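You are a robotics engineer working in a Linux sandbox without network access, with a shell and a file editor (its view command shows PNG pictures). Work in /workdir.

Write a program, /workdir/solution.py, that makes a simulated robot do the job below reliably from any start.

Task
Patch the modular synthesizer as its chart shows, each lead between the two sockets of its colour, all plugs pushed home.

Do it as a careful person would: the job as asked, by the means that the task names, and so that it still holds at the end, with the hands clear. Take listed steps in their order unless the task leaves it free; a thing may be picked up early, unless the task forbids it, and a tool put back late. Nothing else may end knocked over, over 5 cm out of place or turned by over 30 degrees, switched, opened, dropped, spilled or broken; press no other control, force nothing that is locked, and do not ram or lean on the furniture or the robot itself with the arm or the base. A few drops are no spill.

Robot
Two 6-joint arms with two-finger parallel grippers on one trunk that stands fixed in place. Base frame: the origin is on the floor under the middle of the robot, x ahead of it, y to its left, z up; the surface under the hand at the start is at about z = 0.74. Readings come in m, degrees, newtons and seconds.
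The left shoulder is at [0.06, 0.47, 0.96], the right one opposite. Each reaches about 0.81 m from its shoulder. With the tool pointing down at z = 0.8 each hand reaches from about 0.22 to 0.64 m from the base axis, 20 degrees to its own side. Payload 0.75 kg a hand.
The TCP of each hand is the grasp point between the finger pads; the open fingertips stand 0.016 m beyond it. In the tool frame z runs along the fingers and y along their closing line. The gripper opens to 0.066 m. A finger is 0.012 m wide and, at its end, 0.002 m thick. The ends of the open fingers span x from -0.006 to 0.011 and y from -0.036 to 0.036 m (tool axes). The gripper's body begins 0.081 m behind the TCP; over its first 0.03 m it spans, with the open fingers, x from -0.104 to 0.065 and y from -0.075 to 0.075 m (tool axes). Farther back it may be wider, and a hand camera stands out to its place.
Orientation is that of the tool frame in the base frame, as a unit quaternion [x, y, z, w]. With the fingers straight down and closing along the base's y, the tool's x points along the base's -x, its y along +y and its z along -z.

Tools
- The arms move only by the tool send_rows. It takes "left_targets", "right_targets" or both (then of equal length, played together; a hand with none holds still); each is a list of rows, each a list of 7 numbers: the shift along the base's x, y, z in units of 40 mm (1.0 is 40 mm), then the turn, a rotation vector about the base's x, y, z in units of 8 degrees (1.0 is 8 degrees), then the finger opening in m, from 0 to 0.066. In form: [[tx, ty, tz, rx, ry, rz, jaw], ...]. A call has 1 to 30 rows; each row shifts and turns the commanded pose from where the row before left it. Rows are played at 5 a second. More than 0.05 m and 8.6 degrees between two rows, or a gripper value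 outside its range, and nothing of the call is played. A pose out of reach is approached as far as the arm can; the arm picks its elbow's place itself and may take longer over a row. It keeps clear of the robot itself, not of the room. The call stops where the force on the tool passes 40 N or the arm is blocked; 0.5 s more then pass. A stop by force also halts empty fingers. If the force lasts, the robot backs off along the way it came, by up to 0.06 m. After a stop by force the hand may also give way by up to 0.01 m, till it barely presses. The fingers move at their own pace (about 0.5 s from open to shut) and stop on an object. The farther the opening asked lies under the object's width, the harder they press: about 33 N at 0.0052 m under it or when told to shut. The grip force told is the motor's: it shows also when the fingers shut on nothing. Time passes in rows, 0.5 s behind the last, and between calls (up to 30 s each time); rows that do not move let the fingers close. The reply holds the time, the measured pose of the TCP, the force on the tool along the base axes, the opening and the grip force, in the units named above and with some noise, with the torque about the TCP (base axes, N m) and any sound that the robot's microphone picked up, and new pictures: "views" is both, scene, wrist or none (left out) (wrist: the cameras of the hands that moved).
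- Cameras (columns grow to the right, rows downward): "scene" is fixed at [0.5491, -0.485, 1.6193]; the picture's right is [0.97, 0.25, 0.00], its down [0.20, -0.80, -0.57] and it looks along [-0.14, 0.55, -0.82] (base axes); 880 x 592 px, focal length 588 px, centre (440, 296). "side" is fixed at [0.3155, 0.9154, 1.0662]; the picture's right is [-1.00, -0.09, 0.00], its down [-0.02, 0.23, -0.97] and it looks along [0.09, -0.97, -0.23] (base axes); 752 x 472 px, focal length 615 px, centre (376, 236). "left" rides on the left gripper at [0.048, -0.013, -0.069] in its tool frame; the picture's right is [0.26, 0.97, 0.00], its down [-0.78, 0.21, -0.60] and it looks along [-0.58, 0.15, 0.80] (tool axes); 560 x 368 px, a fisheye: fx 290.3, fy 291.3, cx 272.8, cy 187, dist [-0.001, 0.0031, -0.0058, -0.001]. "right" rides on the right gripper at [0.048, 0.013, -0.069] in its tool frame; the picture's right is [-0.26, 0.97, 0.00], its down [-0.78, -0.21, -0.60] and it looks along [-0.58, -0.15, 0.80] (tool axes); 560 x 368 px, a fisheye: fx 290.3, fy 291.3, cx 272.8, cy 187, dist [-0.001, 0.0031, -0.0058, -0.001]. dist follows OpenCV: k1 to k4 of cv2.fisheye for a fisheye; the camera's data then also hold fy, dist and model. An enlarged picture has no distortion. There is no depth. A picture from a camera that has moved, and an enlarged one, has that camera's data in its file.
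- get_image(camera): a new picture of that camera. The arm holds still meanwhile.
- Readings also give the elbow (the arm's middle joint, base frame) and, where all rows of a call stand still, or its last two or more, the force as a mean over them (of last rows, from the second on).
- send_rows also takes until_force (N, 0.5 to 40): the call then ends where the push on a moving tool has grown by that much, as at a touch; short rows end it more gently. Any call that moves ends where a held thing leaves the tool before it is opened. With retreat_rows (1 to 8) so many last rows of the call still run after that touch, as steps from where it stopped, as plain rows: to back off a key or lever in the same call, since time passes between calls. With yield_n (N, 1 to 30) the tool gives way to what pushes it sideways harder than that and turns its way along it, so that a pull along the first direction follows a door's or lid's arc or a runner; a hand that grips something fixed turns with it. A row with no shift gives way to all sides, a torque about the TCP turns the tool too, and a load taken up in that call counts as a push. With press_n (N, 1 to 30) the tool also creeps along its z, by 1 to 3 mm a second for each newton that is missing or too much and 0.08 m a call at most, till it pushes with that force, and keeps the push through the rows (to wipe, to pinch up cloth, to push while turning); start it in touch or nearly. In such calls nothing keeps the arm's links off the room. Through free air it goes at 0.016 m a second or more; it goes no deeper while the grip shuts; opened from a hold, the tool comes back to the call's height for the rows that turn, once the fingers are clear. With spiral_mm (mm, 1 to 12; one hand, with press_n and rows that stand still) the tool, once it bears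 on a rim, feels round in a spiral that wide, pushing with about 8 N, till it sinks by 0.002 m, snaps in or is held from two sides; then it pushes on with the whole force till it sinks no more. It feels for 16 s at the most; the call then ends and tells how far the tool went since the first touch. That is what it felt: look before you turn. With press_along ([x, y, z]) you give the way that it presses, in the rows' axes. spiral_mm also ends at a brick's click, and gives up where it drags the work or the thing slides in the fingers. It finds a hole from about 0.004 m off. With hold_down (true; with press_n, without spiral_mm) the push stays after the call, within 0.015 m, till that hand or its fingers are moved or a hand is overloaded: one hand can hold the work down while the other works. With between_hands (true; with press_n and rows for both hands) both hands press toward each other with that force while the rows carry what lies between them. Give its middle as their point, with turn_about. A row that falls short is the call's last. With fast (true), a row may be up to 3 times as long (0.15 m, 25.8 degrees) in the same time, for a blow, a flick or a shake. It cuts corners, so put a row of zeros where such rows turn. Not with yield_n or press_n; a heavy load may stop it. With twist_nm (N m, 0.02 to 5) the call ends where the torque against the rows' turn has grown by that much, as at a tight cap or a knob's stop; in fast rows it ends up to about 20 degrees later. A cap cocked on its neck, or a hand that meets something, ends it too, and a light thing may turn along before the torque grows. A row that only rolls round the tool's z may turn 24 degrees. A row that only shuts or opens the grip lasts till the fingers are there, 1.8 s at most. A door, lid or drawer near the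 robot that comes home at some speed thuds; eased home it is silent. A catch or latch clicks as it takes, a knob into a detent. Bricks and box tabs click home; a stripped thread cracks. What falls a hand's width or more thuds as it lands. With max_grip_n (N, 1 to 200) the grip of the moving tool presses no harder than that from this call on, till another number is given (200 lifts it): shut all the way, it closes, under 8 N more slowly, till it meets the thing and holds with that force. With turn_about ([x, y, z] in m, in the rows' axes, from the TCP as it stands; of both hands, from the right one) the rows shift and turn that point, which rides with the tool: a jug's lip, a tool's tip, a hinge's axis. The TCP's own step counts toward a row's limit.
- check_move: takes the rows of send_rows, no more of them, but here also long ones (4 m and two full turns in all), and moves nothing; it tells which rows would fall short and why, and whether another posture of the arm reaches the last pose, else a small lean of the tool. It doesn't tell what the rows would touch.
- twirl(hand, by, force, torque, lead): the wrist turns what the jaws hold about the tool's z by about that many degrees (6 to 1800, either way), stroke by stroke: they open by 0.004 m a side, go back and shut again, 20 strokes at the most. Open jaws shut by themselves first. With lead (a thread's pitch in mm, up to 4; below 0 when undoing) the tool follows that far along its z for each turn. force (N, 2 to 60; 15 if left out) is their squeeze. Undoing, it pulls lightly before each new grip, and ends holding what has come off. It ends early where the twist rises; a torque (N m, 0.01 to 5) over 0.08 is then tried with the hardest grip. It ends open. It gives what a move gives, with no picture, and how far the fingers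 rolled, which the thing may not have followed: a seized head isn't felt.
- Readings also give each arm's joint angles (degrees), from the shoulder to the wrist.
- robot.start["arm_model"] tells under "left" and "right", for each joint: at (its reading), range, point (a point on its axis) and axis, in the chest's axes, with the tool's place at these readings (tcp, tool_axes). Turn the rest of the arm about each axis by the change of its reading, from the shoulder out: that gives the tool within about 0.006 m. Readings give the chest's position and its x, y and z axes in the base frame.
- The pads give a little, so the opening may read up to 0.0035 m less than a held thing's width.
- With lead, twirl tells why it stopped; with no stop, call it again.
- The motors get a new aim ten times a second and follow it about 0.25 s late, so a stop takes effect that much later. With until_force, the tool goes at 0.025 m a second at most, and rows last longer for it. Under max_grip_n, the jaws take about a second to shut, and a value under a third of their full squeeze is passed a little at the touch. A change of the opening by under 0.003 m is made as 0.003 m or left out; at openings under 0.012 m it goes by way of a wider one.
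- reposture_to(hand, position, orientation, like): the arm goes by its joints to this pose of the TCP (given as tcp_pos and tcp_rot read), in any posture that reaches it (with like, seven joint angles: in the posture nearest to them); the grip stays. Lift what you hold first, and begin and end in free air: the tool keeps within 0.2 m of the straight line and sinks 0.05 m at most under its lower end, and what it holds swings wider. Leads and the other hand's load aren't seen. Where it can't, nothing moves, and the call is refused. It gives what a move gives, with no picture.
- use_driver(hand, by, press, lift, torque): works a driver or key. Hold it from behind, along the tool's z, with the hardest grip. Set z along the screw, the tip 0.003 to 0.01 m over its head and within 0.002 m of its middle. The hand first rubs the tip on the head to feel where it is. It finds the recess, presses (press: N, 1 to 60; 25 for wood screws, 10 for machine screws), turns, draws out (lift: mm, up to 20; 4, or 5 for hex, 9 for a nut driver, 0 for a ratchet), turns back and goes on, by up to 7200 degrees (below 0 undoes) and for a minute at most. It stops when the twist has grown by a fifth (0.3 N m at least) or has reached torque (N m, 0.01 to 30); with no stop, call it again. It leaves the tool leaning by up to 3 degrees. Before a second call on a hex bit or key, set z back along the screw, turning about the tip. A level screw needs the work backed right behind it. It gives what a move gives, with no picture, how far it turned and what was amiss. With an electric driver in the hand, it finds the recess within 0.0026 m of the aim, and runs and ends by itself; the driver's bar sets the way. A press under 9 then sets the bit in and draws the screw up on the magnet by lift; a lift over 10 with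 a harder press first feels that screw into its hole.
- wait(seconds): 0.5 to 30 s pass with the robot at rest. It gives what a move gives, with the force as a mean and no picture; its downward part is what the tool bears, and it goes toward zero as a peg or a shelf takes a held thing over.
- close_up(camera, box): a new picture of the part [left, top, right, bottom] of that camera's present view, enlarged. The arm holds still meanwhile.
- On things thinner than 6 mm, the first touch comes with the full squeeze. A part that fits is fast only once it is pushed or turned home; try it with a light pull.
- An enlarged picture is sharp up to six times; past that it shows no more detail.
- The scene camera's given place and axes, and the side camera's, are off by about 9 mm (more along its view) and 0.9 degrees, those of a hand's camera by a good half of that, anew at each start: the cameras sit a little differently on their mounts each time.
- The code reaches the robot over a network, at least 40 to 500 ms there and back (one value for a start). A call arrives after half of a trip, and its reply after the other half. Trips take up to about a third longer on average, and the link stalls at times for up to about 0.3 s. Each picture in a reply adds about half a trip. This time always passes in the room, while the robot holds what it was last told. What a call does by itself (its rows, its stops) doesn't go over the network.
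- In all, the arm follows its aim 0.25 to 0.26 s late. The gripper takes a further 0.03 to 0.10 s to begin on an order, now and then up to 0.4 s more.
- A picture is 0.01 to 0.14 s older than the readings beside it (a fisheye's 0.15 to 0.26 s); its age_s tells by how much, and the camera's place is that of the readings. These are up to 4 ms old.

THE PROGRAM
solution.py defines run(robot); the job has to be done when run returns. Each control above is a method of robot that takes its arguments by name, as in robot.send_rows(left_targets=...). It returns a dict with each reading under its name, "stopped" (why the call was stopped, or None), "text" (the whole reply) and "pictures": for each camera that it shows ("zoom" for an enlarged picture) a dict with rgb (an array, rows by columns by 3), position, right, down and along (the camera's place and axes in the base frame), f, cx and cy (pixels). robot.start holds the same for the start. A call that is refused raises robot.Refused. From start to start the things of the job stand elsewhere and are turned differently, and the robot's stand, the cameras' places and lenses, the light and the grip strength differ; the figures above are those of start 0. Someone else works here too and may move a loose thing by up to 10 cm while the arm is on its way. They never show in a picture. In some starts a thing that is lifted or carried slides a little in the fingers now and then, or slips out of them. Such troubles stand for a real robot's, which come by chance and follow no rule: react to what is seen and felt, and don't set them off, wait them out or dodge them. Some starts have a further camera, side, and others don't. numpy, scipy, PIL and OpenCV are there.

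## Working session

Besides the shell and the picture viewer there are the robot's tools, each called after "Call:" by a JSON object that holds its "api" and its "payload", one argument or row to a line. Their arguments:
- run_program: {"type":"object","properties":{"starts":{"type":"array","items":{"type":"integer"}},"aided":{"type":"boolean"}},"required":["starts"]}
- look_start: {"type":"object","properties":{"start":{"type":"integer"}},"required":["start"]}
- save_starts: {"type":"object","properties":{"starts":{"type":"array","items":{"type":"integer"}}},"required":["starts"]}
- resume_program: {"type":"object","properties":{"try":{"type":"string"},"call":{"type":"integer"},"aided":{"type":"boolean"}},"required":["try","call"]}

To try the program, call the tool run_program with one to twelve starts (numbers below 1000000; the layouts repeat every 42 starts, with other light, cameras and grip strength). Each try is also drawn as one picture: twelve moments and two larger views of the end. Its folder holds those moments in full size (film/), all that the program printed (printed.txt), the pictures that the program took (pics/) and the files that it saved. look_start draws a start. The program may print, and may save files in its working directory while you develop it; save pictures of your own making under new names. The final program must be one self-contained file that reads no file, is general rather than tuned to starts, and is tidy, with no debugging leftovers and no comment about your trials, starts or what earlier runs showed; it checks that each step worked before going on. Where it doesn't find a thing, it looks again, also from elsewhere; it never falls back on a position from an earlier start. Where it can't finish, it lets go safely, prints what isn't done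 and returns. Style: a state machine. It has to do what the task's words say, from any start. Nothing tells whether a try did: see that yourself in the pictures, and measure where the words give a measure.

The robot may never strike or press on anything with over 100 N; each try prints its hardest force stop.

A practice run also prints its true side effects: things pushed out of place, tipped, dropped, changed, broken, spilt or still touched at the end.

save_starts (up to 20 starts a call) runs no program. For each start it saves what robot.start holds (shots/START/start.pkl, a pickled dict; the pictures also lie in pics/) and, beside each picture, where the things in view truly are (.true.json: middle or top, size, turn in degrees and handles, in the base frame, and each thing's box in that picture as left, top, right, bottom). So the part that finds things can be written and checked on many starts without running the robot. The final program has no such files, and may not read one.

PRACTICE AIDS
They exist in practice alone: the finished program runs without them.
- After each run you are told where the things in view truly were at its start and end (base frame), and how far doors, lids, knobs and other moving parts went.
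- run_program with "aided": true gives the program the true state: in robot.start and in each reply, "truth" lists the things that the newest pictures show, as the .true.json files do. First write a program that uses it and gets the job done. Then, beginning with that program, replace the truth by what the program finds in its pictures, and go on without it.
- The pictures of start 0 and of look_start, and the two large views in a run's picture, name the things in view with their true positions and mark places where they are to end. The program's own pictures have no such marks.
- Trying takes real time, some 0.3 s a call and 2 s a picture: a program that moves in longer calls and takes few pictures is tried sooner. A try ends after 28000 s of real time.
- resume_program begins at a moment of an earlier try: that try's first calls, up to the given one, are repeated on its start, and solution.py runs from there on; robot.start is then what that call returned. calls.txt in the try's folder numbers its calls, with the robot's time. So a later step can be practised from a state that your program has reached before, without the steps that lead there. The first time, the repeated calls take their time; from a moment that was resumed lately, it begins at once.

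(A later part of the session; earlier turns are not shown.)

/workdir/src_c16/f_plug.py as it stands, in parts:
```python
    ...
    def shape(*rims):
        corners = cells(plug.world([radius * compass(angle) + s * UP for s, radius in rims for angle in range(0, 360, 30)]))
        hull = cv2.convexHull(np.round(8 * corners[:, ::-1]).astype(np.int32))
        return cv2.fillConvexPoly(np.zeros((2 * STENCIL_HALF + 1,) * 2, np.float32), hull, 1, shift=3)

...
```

View /workdir/v/m1.png

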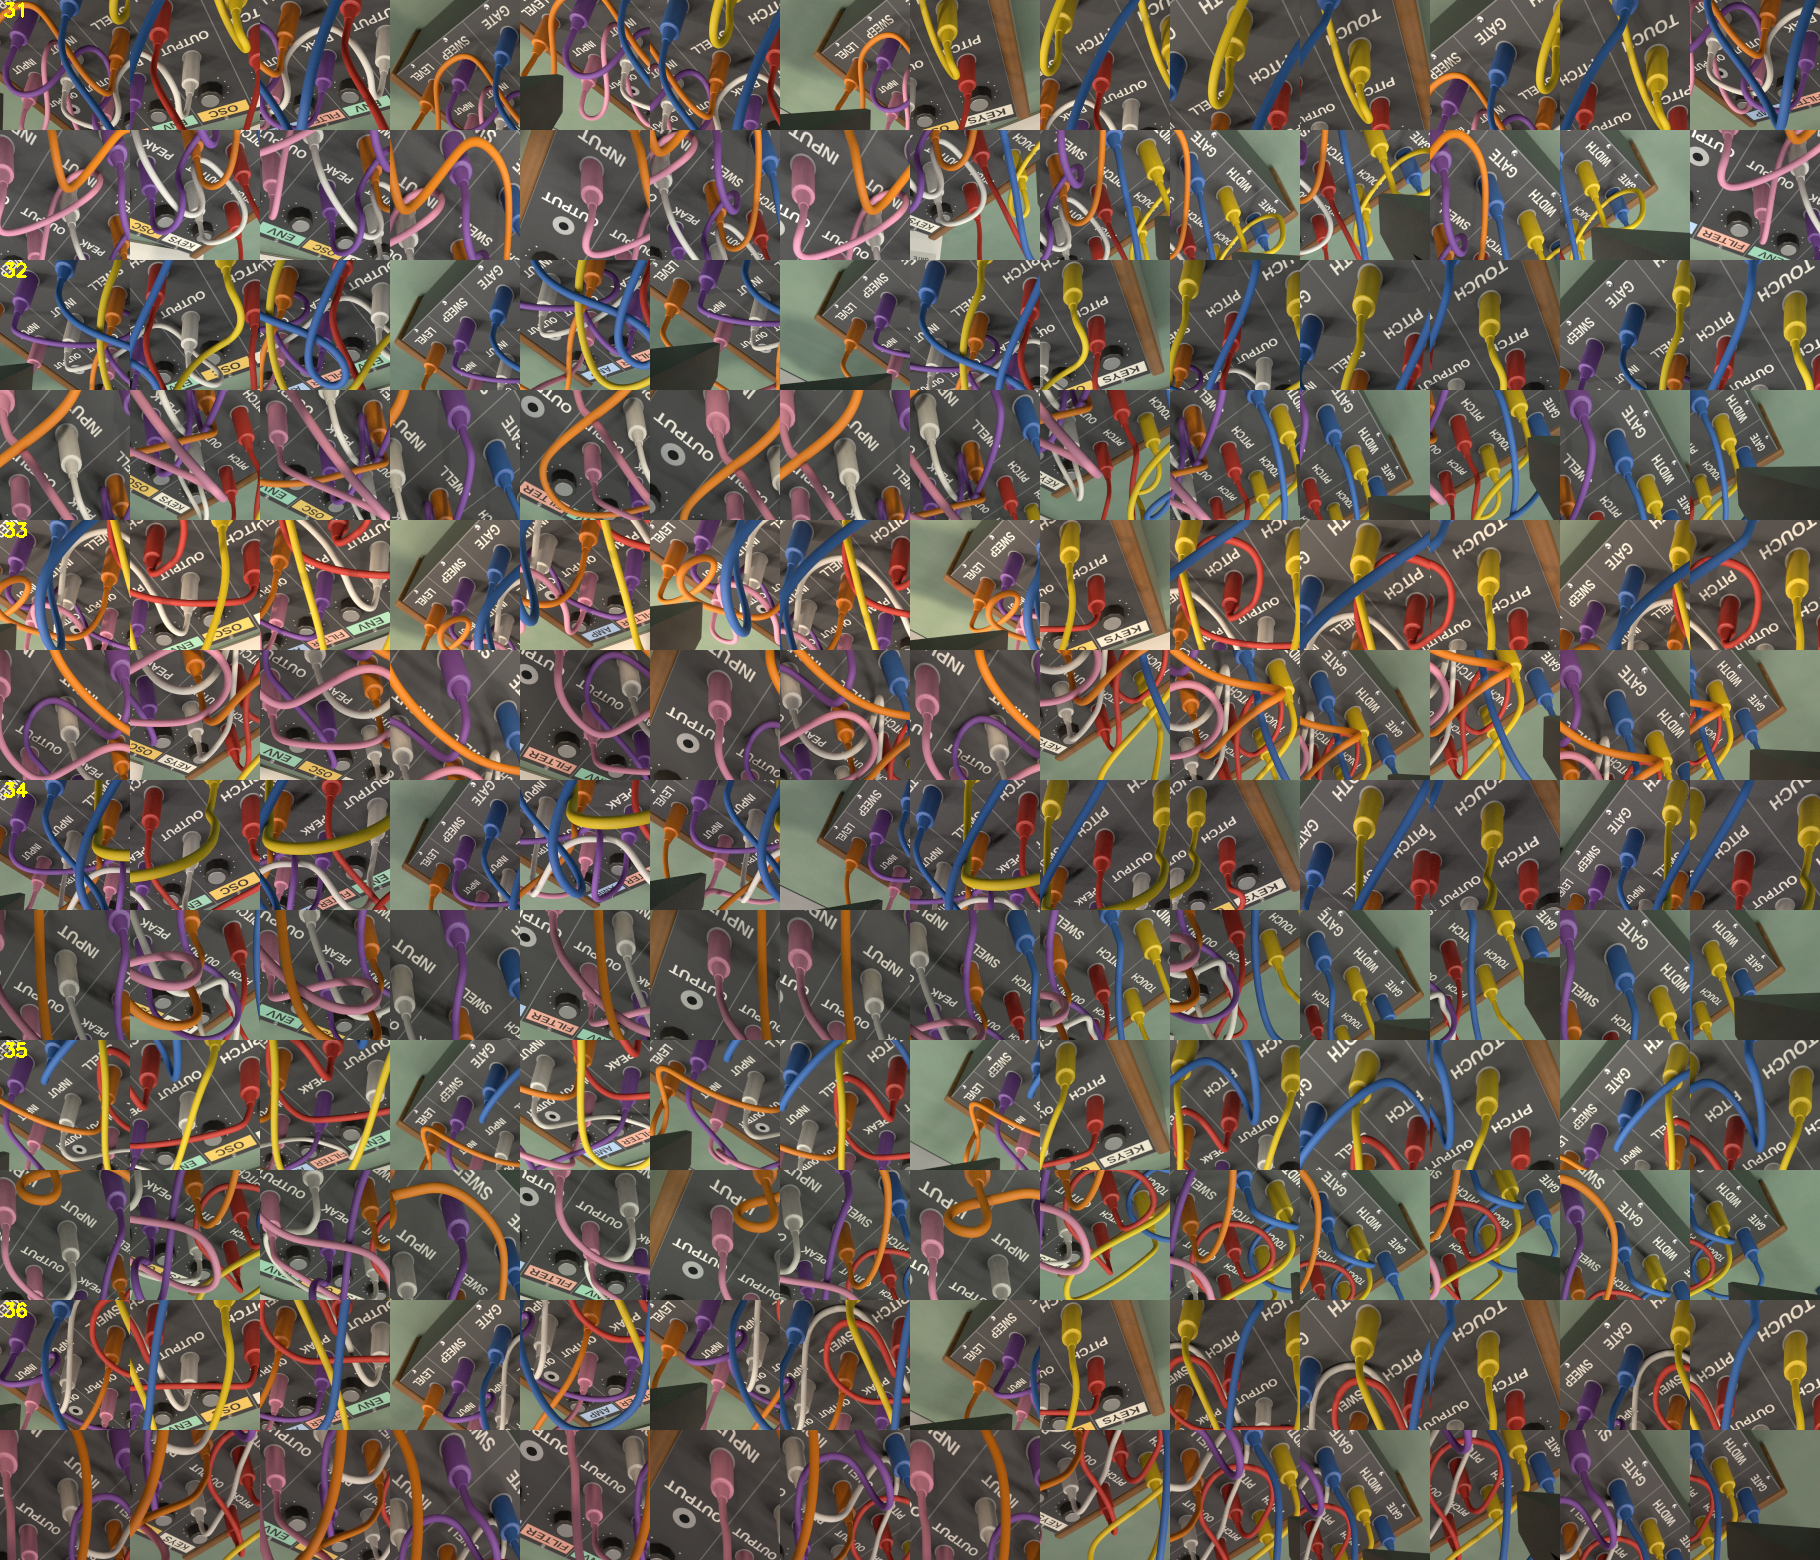

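View /workdir/v/m2.png

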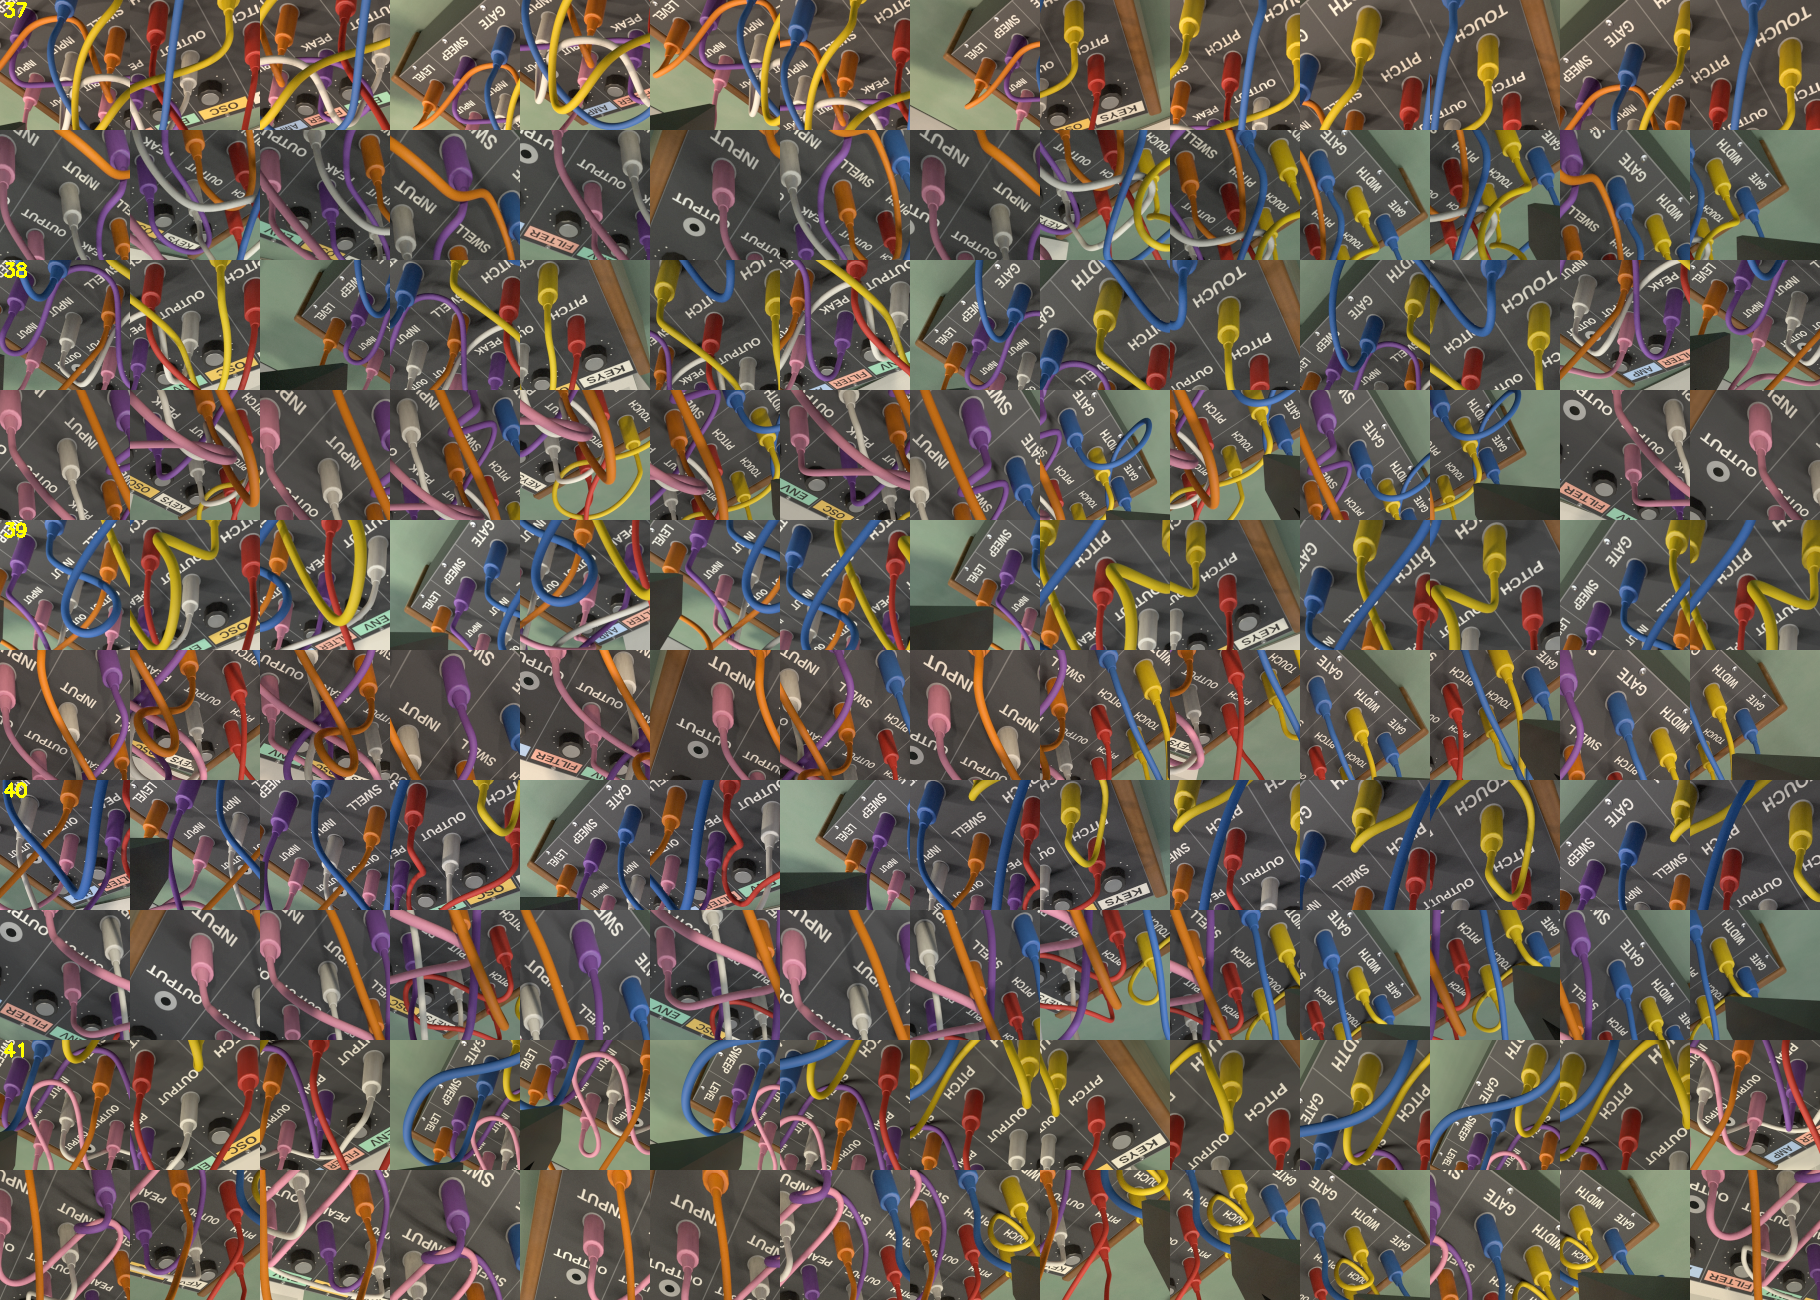

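```bash
cd /workdir && cat runs/047_start30/printed.txt | head -5; grep -v "send_rows$\|close_up$\|wait$" runs/047_start30/calls.txt | head -20; ls runs/047_start30/pics | grep png | wc -l; cat runs/047_start30/pics/$(ls runs/047_start30/pics | grep json | sed -n 100p); cat > allp.py <<'EOF'
import sys,glob,cv2,numpy as np
d,a,b,w,cols=sys.argv[1],*map(int,sys.argv[2:6])
fs=[f for f in sorted(glob.glob(f'runs/{d}/pics/*.png'),key=lambda f:int(f.split('/')[-1].split('_')[0])) if a<=int(f.split('/')[-1].split('_')[0])<=b]
t=[]
for f in fs:
    im=cv2.imread(f); k=w/max(im.shape[:2]); im=cv2.resize(im,None,fx=k,fy=k,interpolation=cv2.INTER_AREA); o=np.zeros((w,w,3),np.uint8); o[:im.shape[0],:im.shape[1]]=(255*(im/255)**0.7).astype(np.uint8)[:w,:w]
    cv2.putText(o,f.split('/')[-1].split('_')[0],(3,14),0,0.5,(0,255,255),1); t.append(o)
while len(t)%cols: t.append(0*t[0])
cv2.imwrite('v/m.png',np.vstack([np.hstack(t[i:i+cols]) for i in range(0,len(t),cols)])); print(len(fs))
EOF
awk '$2>430 && $2<1130' runs/047_start30/calls.txt | sed -n '1p;$p'; python3 allp.py 047_start30 270 480 180 10
```

```text
hand_over: the right hand does not get at the barrel
hand_over: stopped in row 8 (right hand): the force on the tool passed its limit at 40 N
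catch: the hanging plug cannot be seen
find_hole: the plug slipped out of the left hand
catch: the plug does not hang where it can be caught
329
{"position": [0.3229, 0.0421, 0.9292], "right": [0.6065, 0.7951, -0.0032], "down": [0.3788, -0.2853, 0.8805], "along": [0.6991, -0.5352, -0.4742], "f": 428.5, "cx": 280.4, "cy": 395.6, "age_s": 0.162}212 431.4 s send_rows
489 1128.6 s send_rows
68
```

View /workdir/v/m.png

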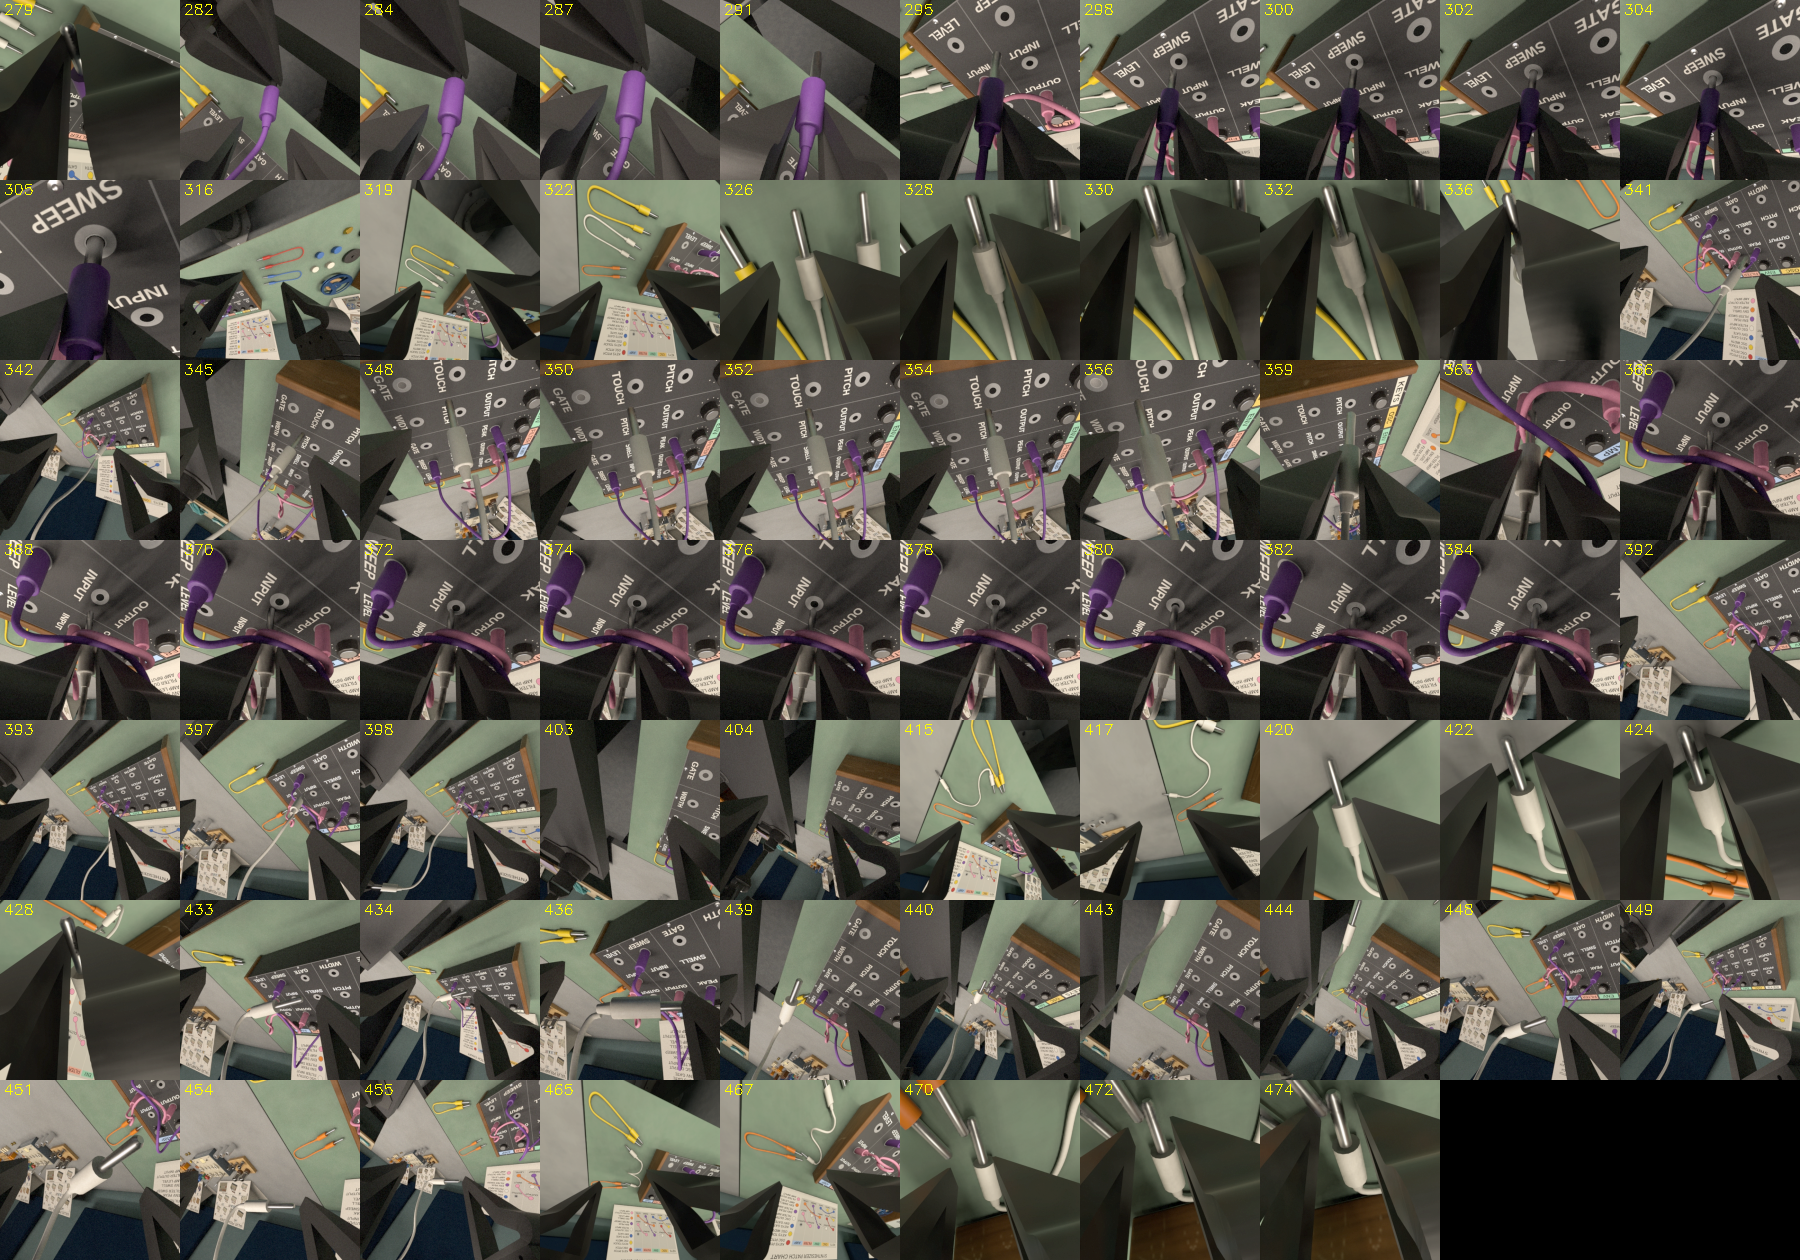

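```bash
cd /workdir && python3 allp.py 047_start30 384 456 380 5
```

```text
25
```

View /workdir/v/m.png

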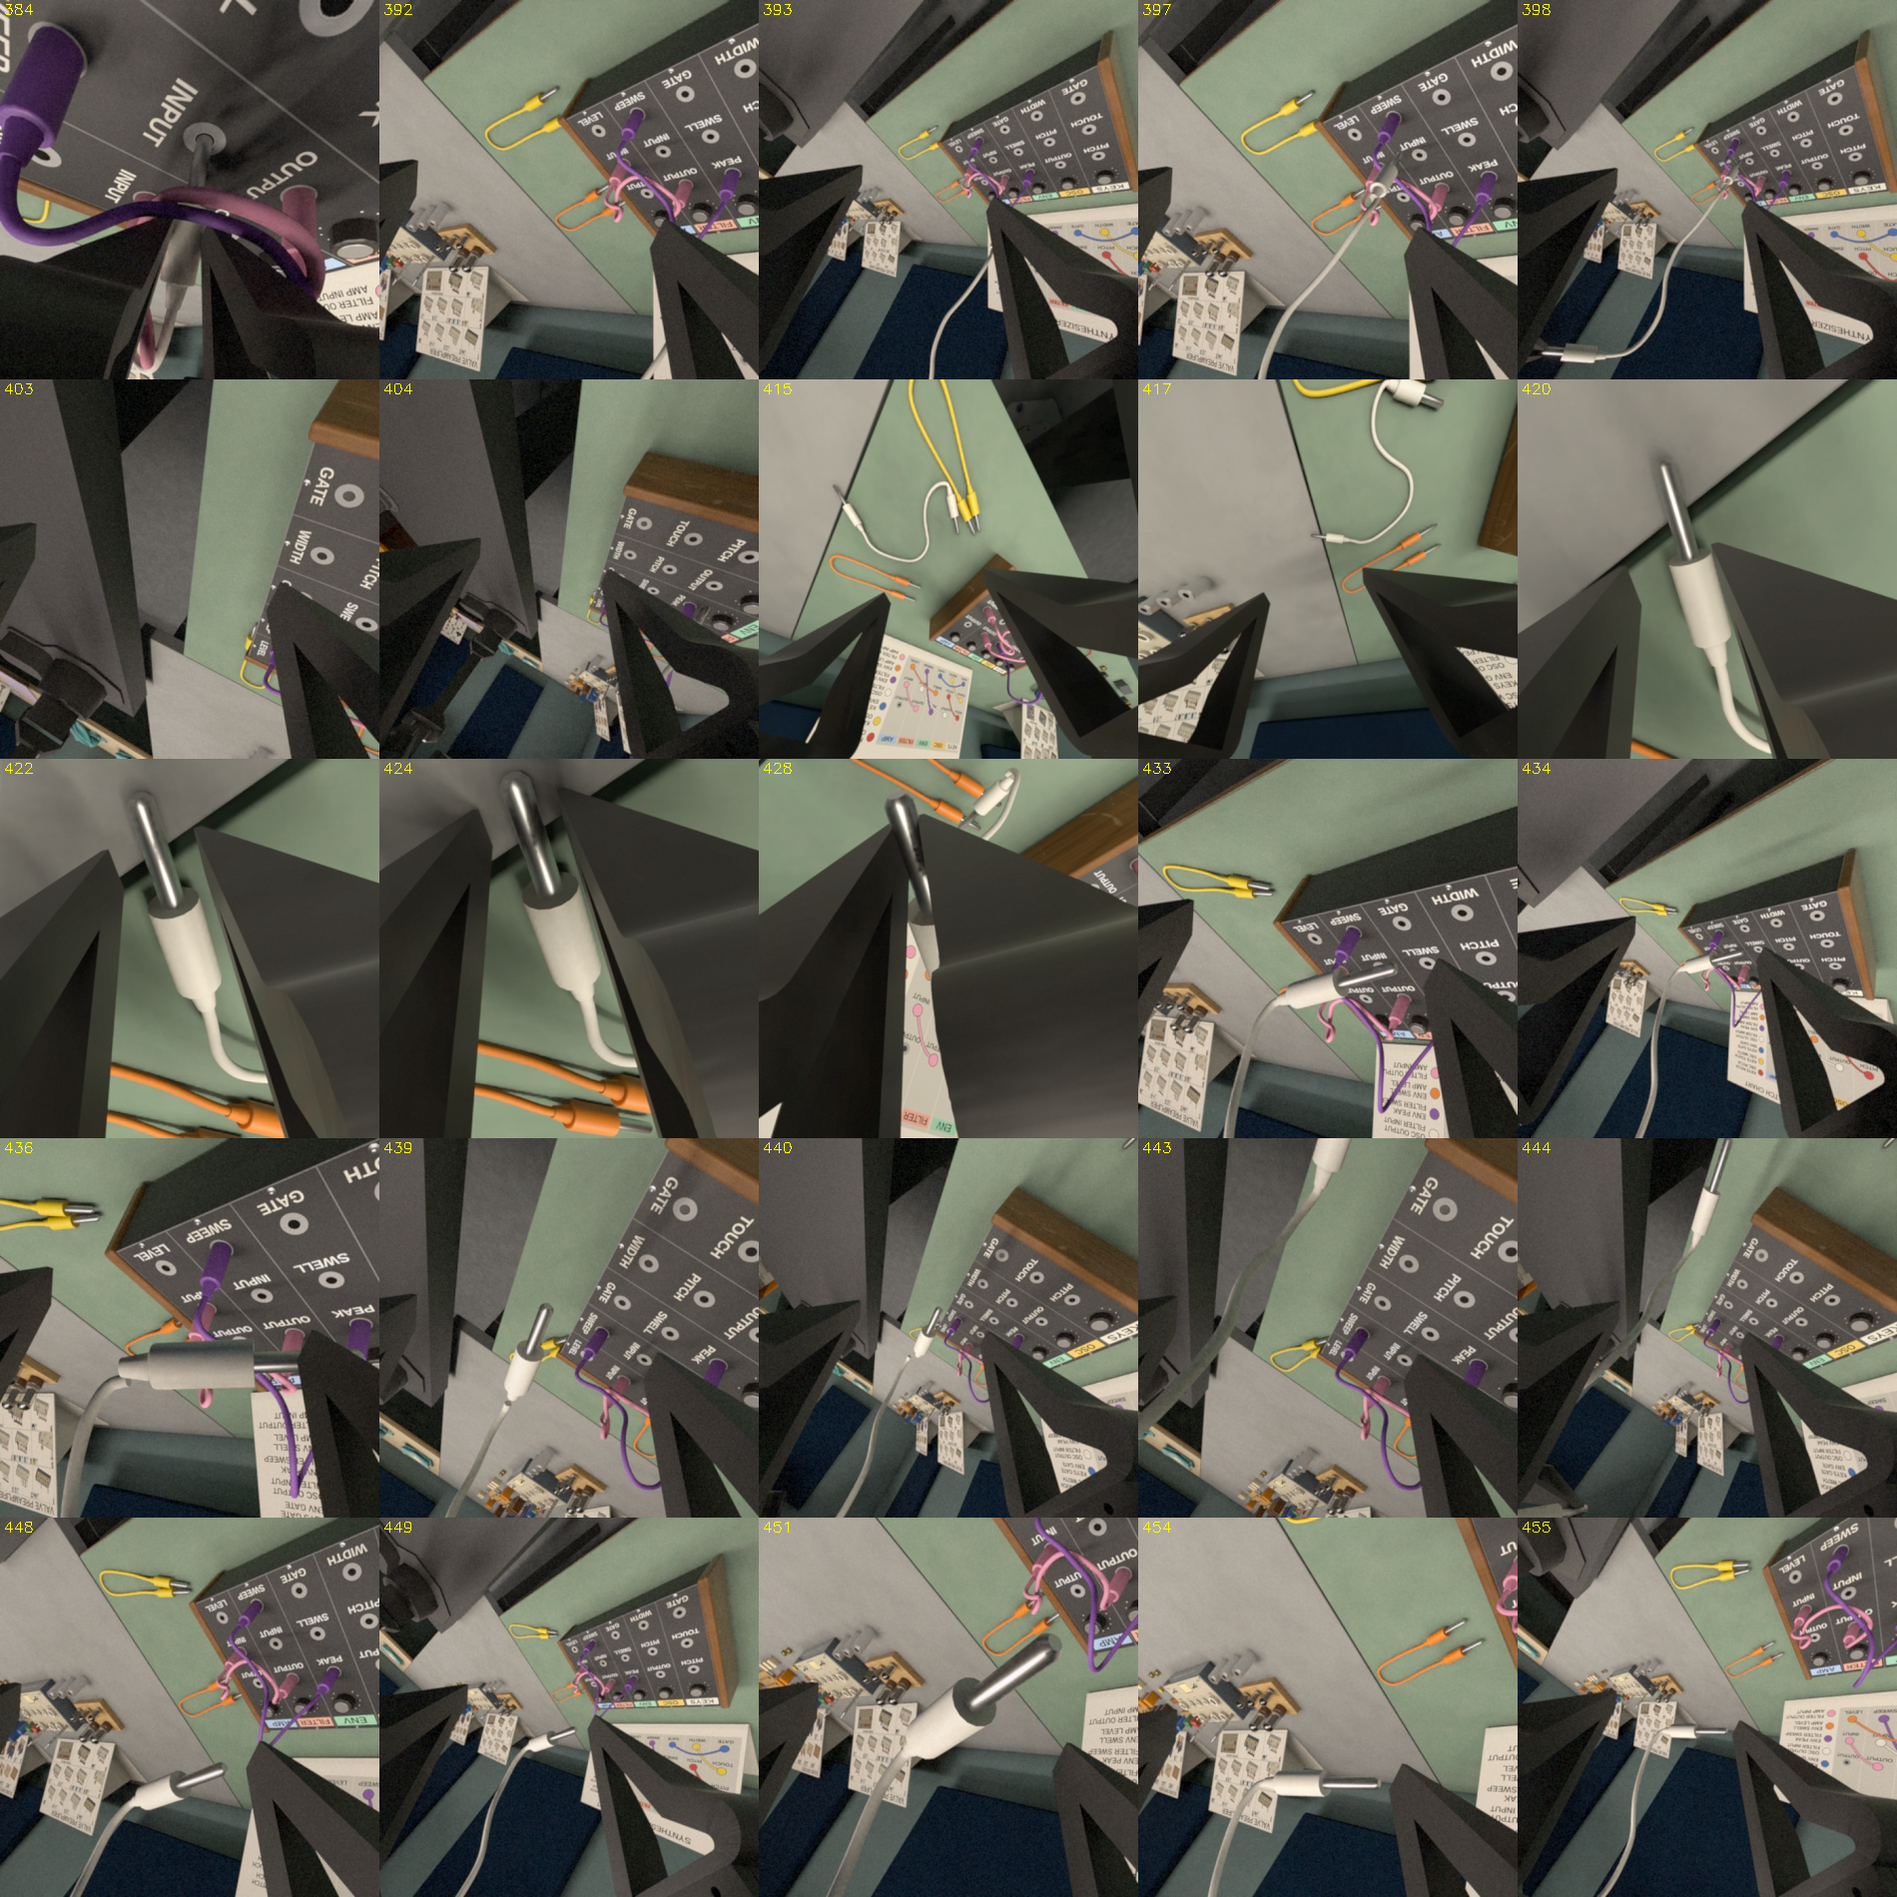

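```bash
cd /workdir && cmp solution.py final_v1.py && diff -rq src src_c16; cat stub.py; cat dev.py; cat pics.py
```

```text
import sys; sys.path.insert(0,'/workdir')
from devlog import *
def run(robot): main(robot,peek=('push_home',),stop=lambda j,n:j.setbacks>11)
import sys,pickle,time,glob
for f in sorted(glob.glob('/workdir/src/[a-y]_*.py')): exec(compile(open(f).read(),f,'exec'),globals())
np.set_printoptions(suppress=True,precision=4,linewidth=170)
import cv2,glob,sys
from mont import mont
# pics.py cols width run:ov:1-3,5 ...
fs=[]
for a in sys.argv[3:]:
    run,kind,rs=a.split(':'); r,_,s=run.partition('_'); d=sorted(glob.glob(f'runs/{r}_start{s or "*"}'))[-1]
    for x in rs.split(','):
        suffix=x[-1] if x[-1] in 'ab' else ''; x=x.rstrip('ab'); lo,_,hi=x.partition('-')
        for n in range(int(lo),int(hi or lo)+1): fs+=sorted(glob.glob(f'{d}/{kind}/{n:03d}{suffix}*.jpg'))
cv2.imwrite('v/m.png',mont([cv2.imread(f) for f in fs],int(sys.argv[1]),int(sys.argv[2]),labels=[f.split('/')[1][9:]+':'+f.split('/')[-1][:-4] for f in fs])); print(len(fs))
```

```bash
cd /workdir && python3 allp.py 047_start30 456 640 230 8; cat runs/047_start30/calls.txt | sed -n '315,330p'
```

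```text
60
315 643.5 s send_rows
316 645.5 s send_rows
317 645.6 s close_up
318 655.4 s send_rows
319 660.6 s send_rows
320 660.8 s close_up
321 662.7 s send_rows
322 663.9 s send_rows
323 664.0 s close_up
324 665.5 s send_rows
325 665.6 s close_up
326 667.4 s send_rows
327 667.5 s close_up
328 668.9 s send_rows
329 669.0 s close_up
330 670.6 s send_rows
```

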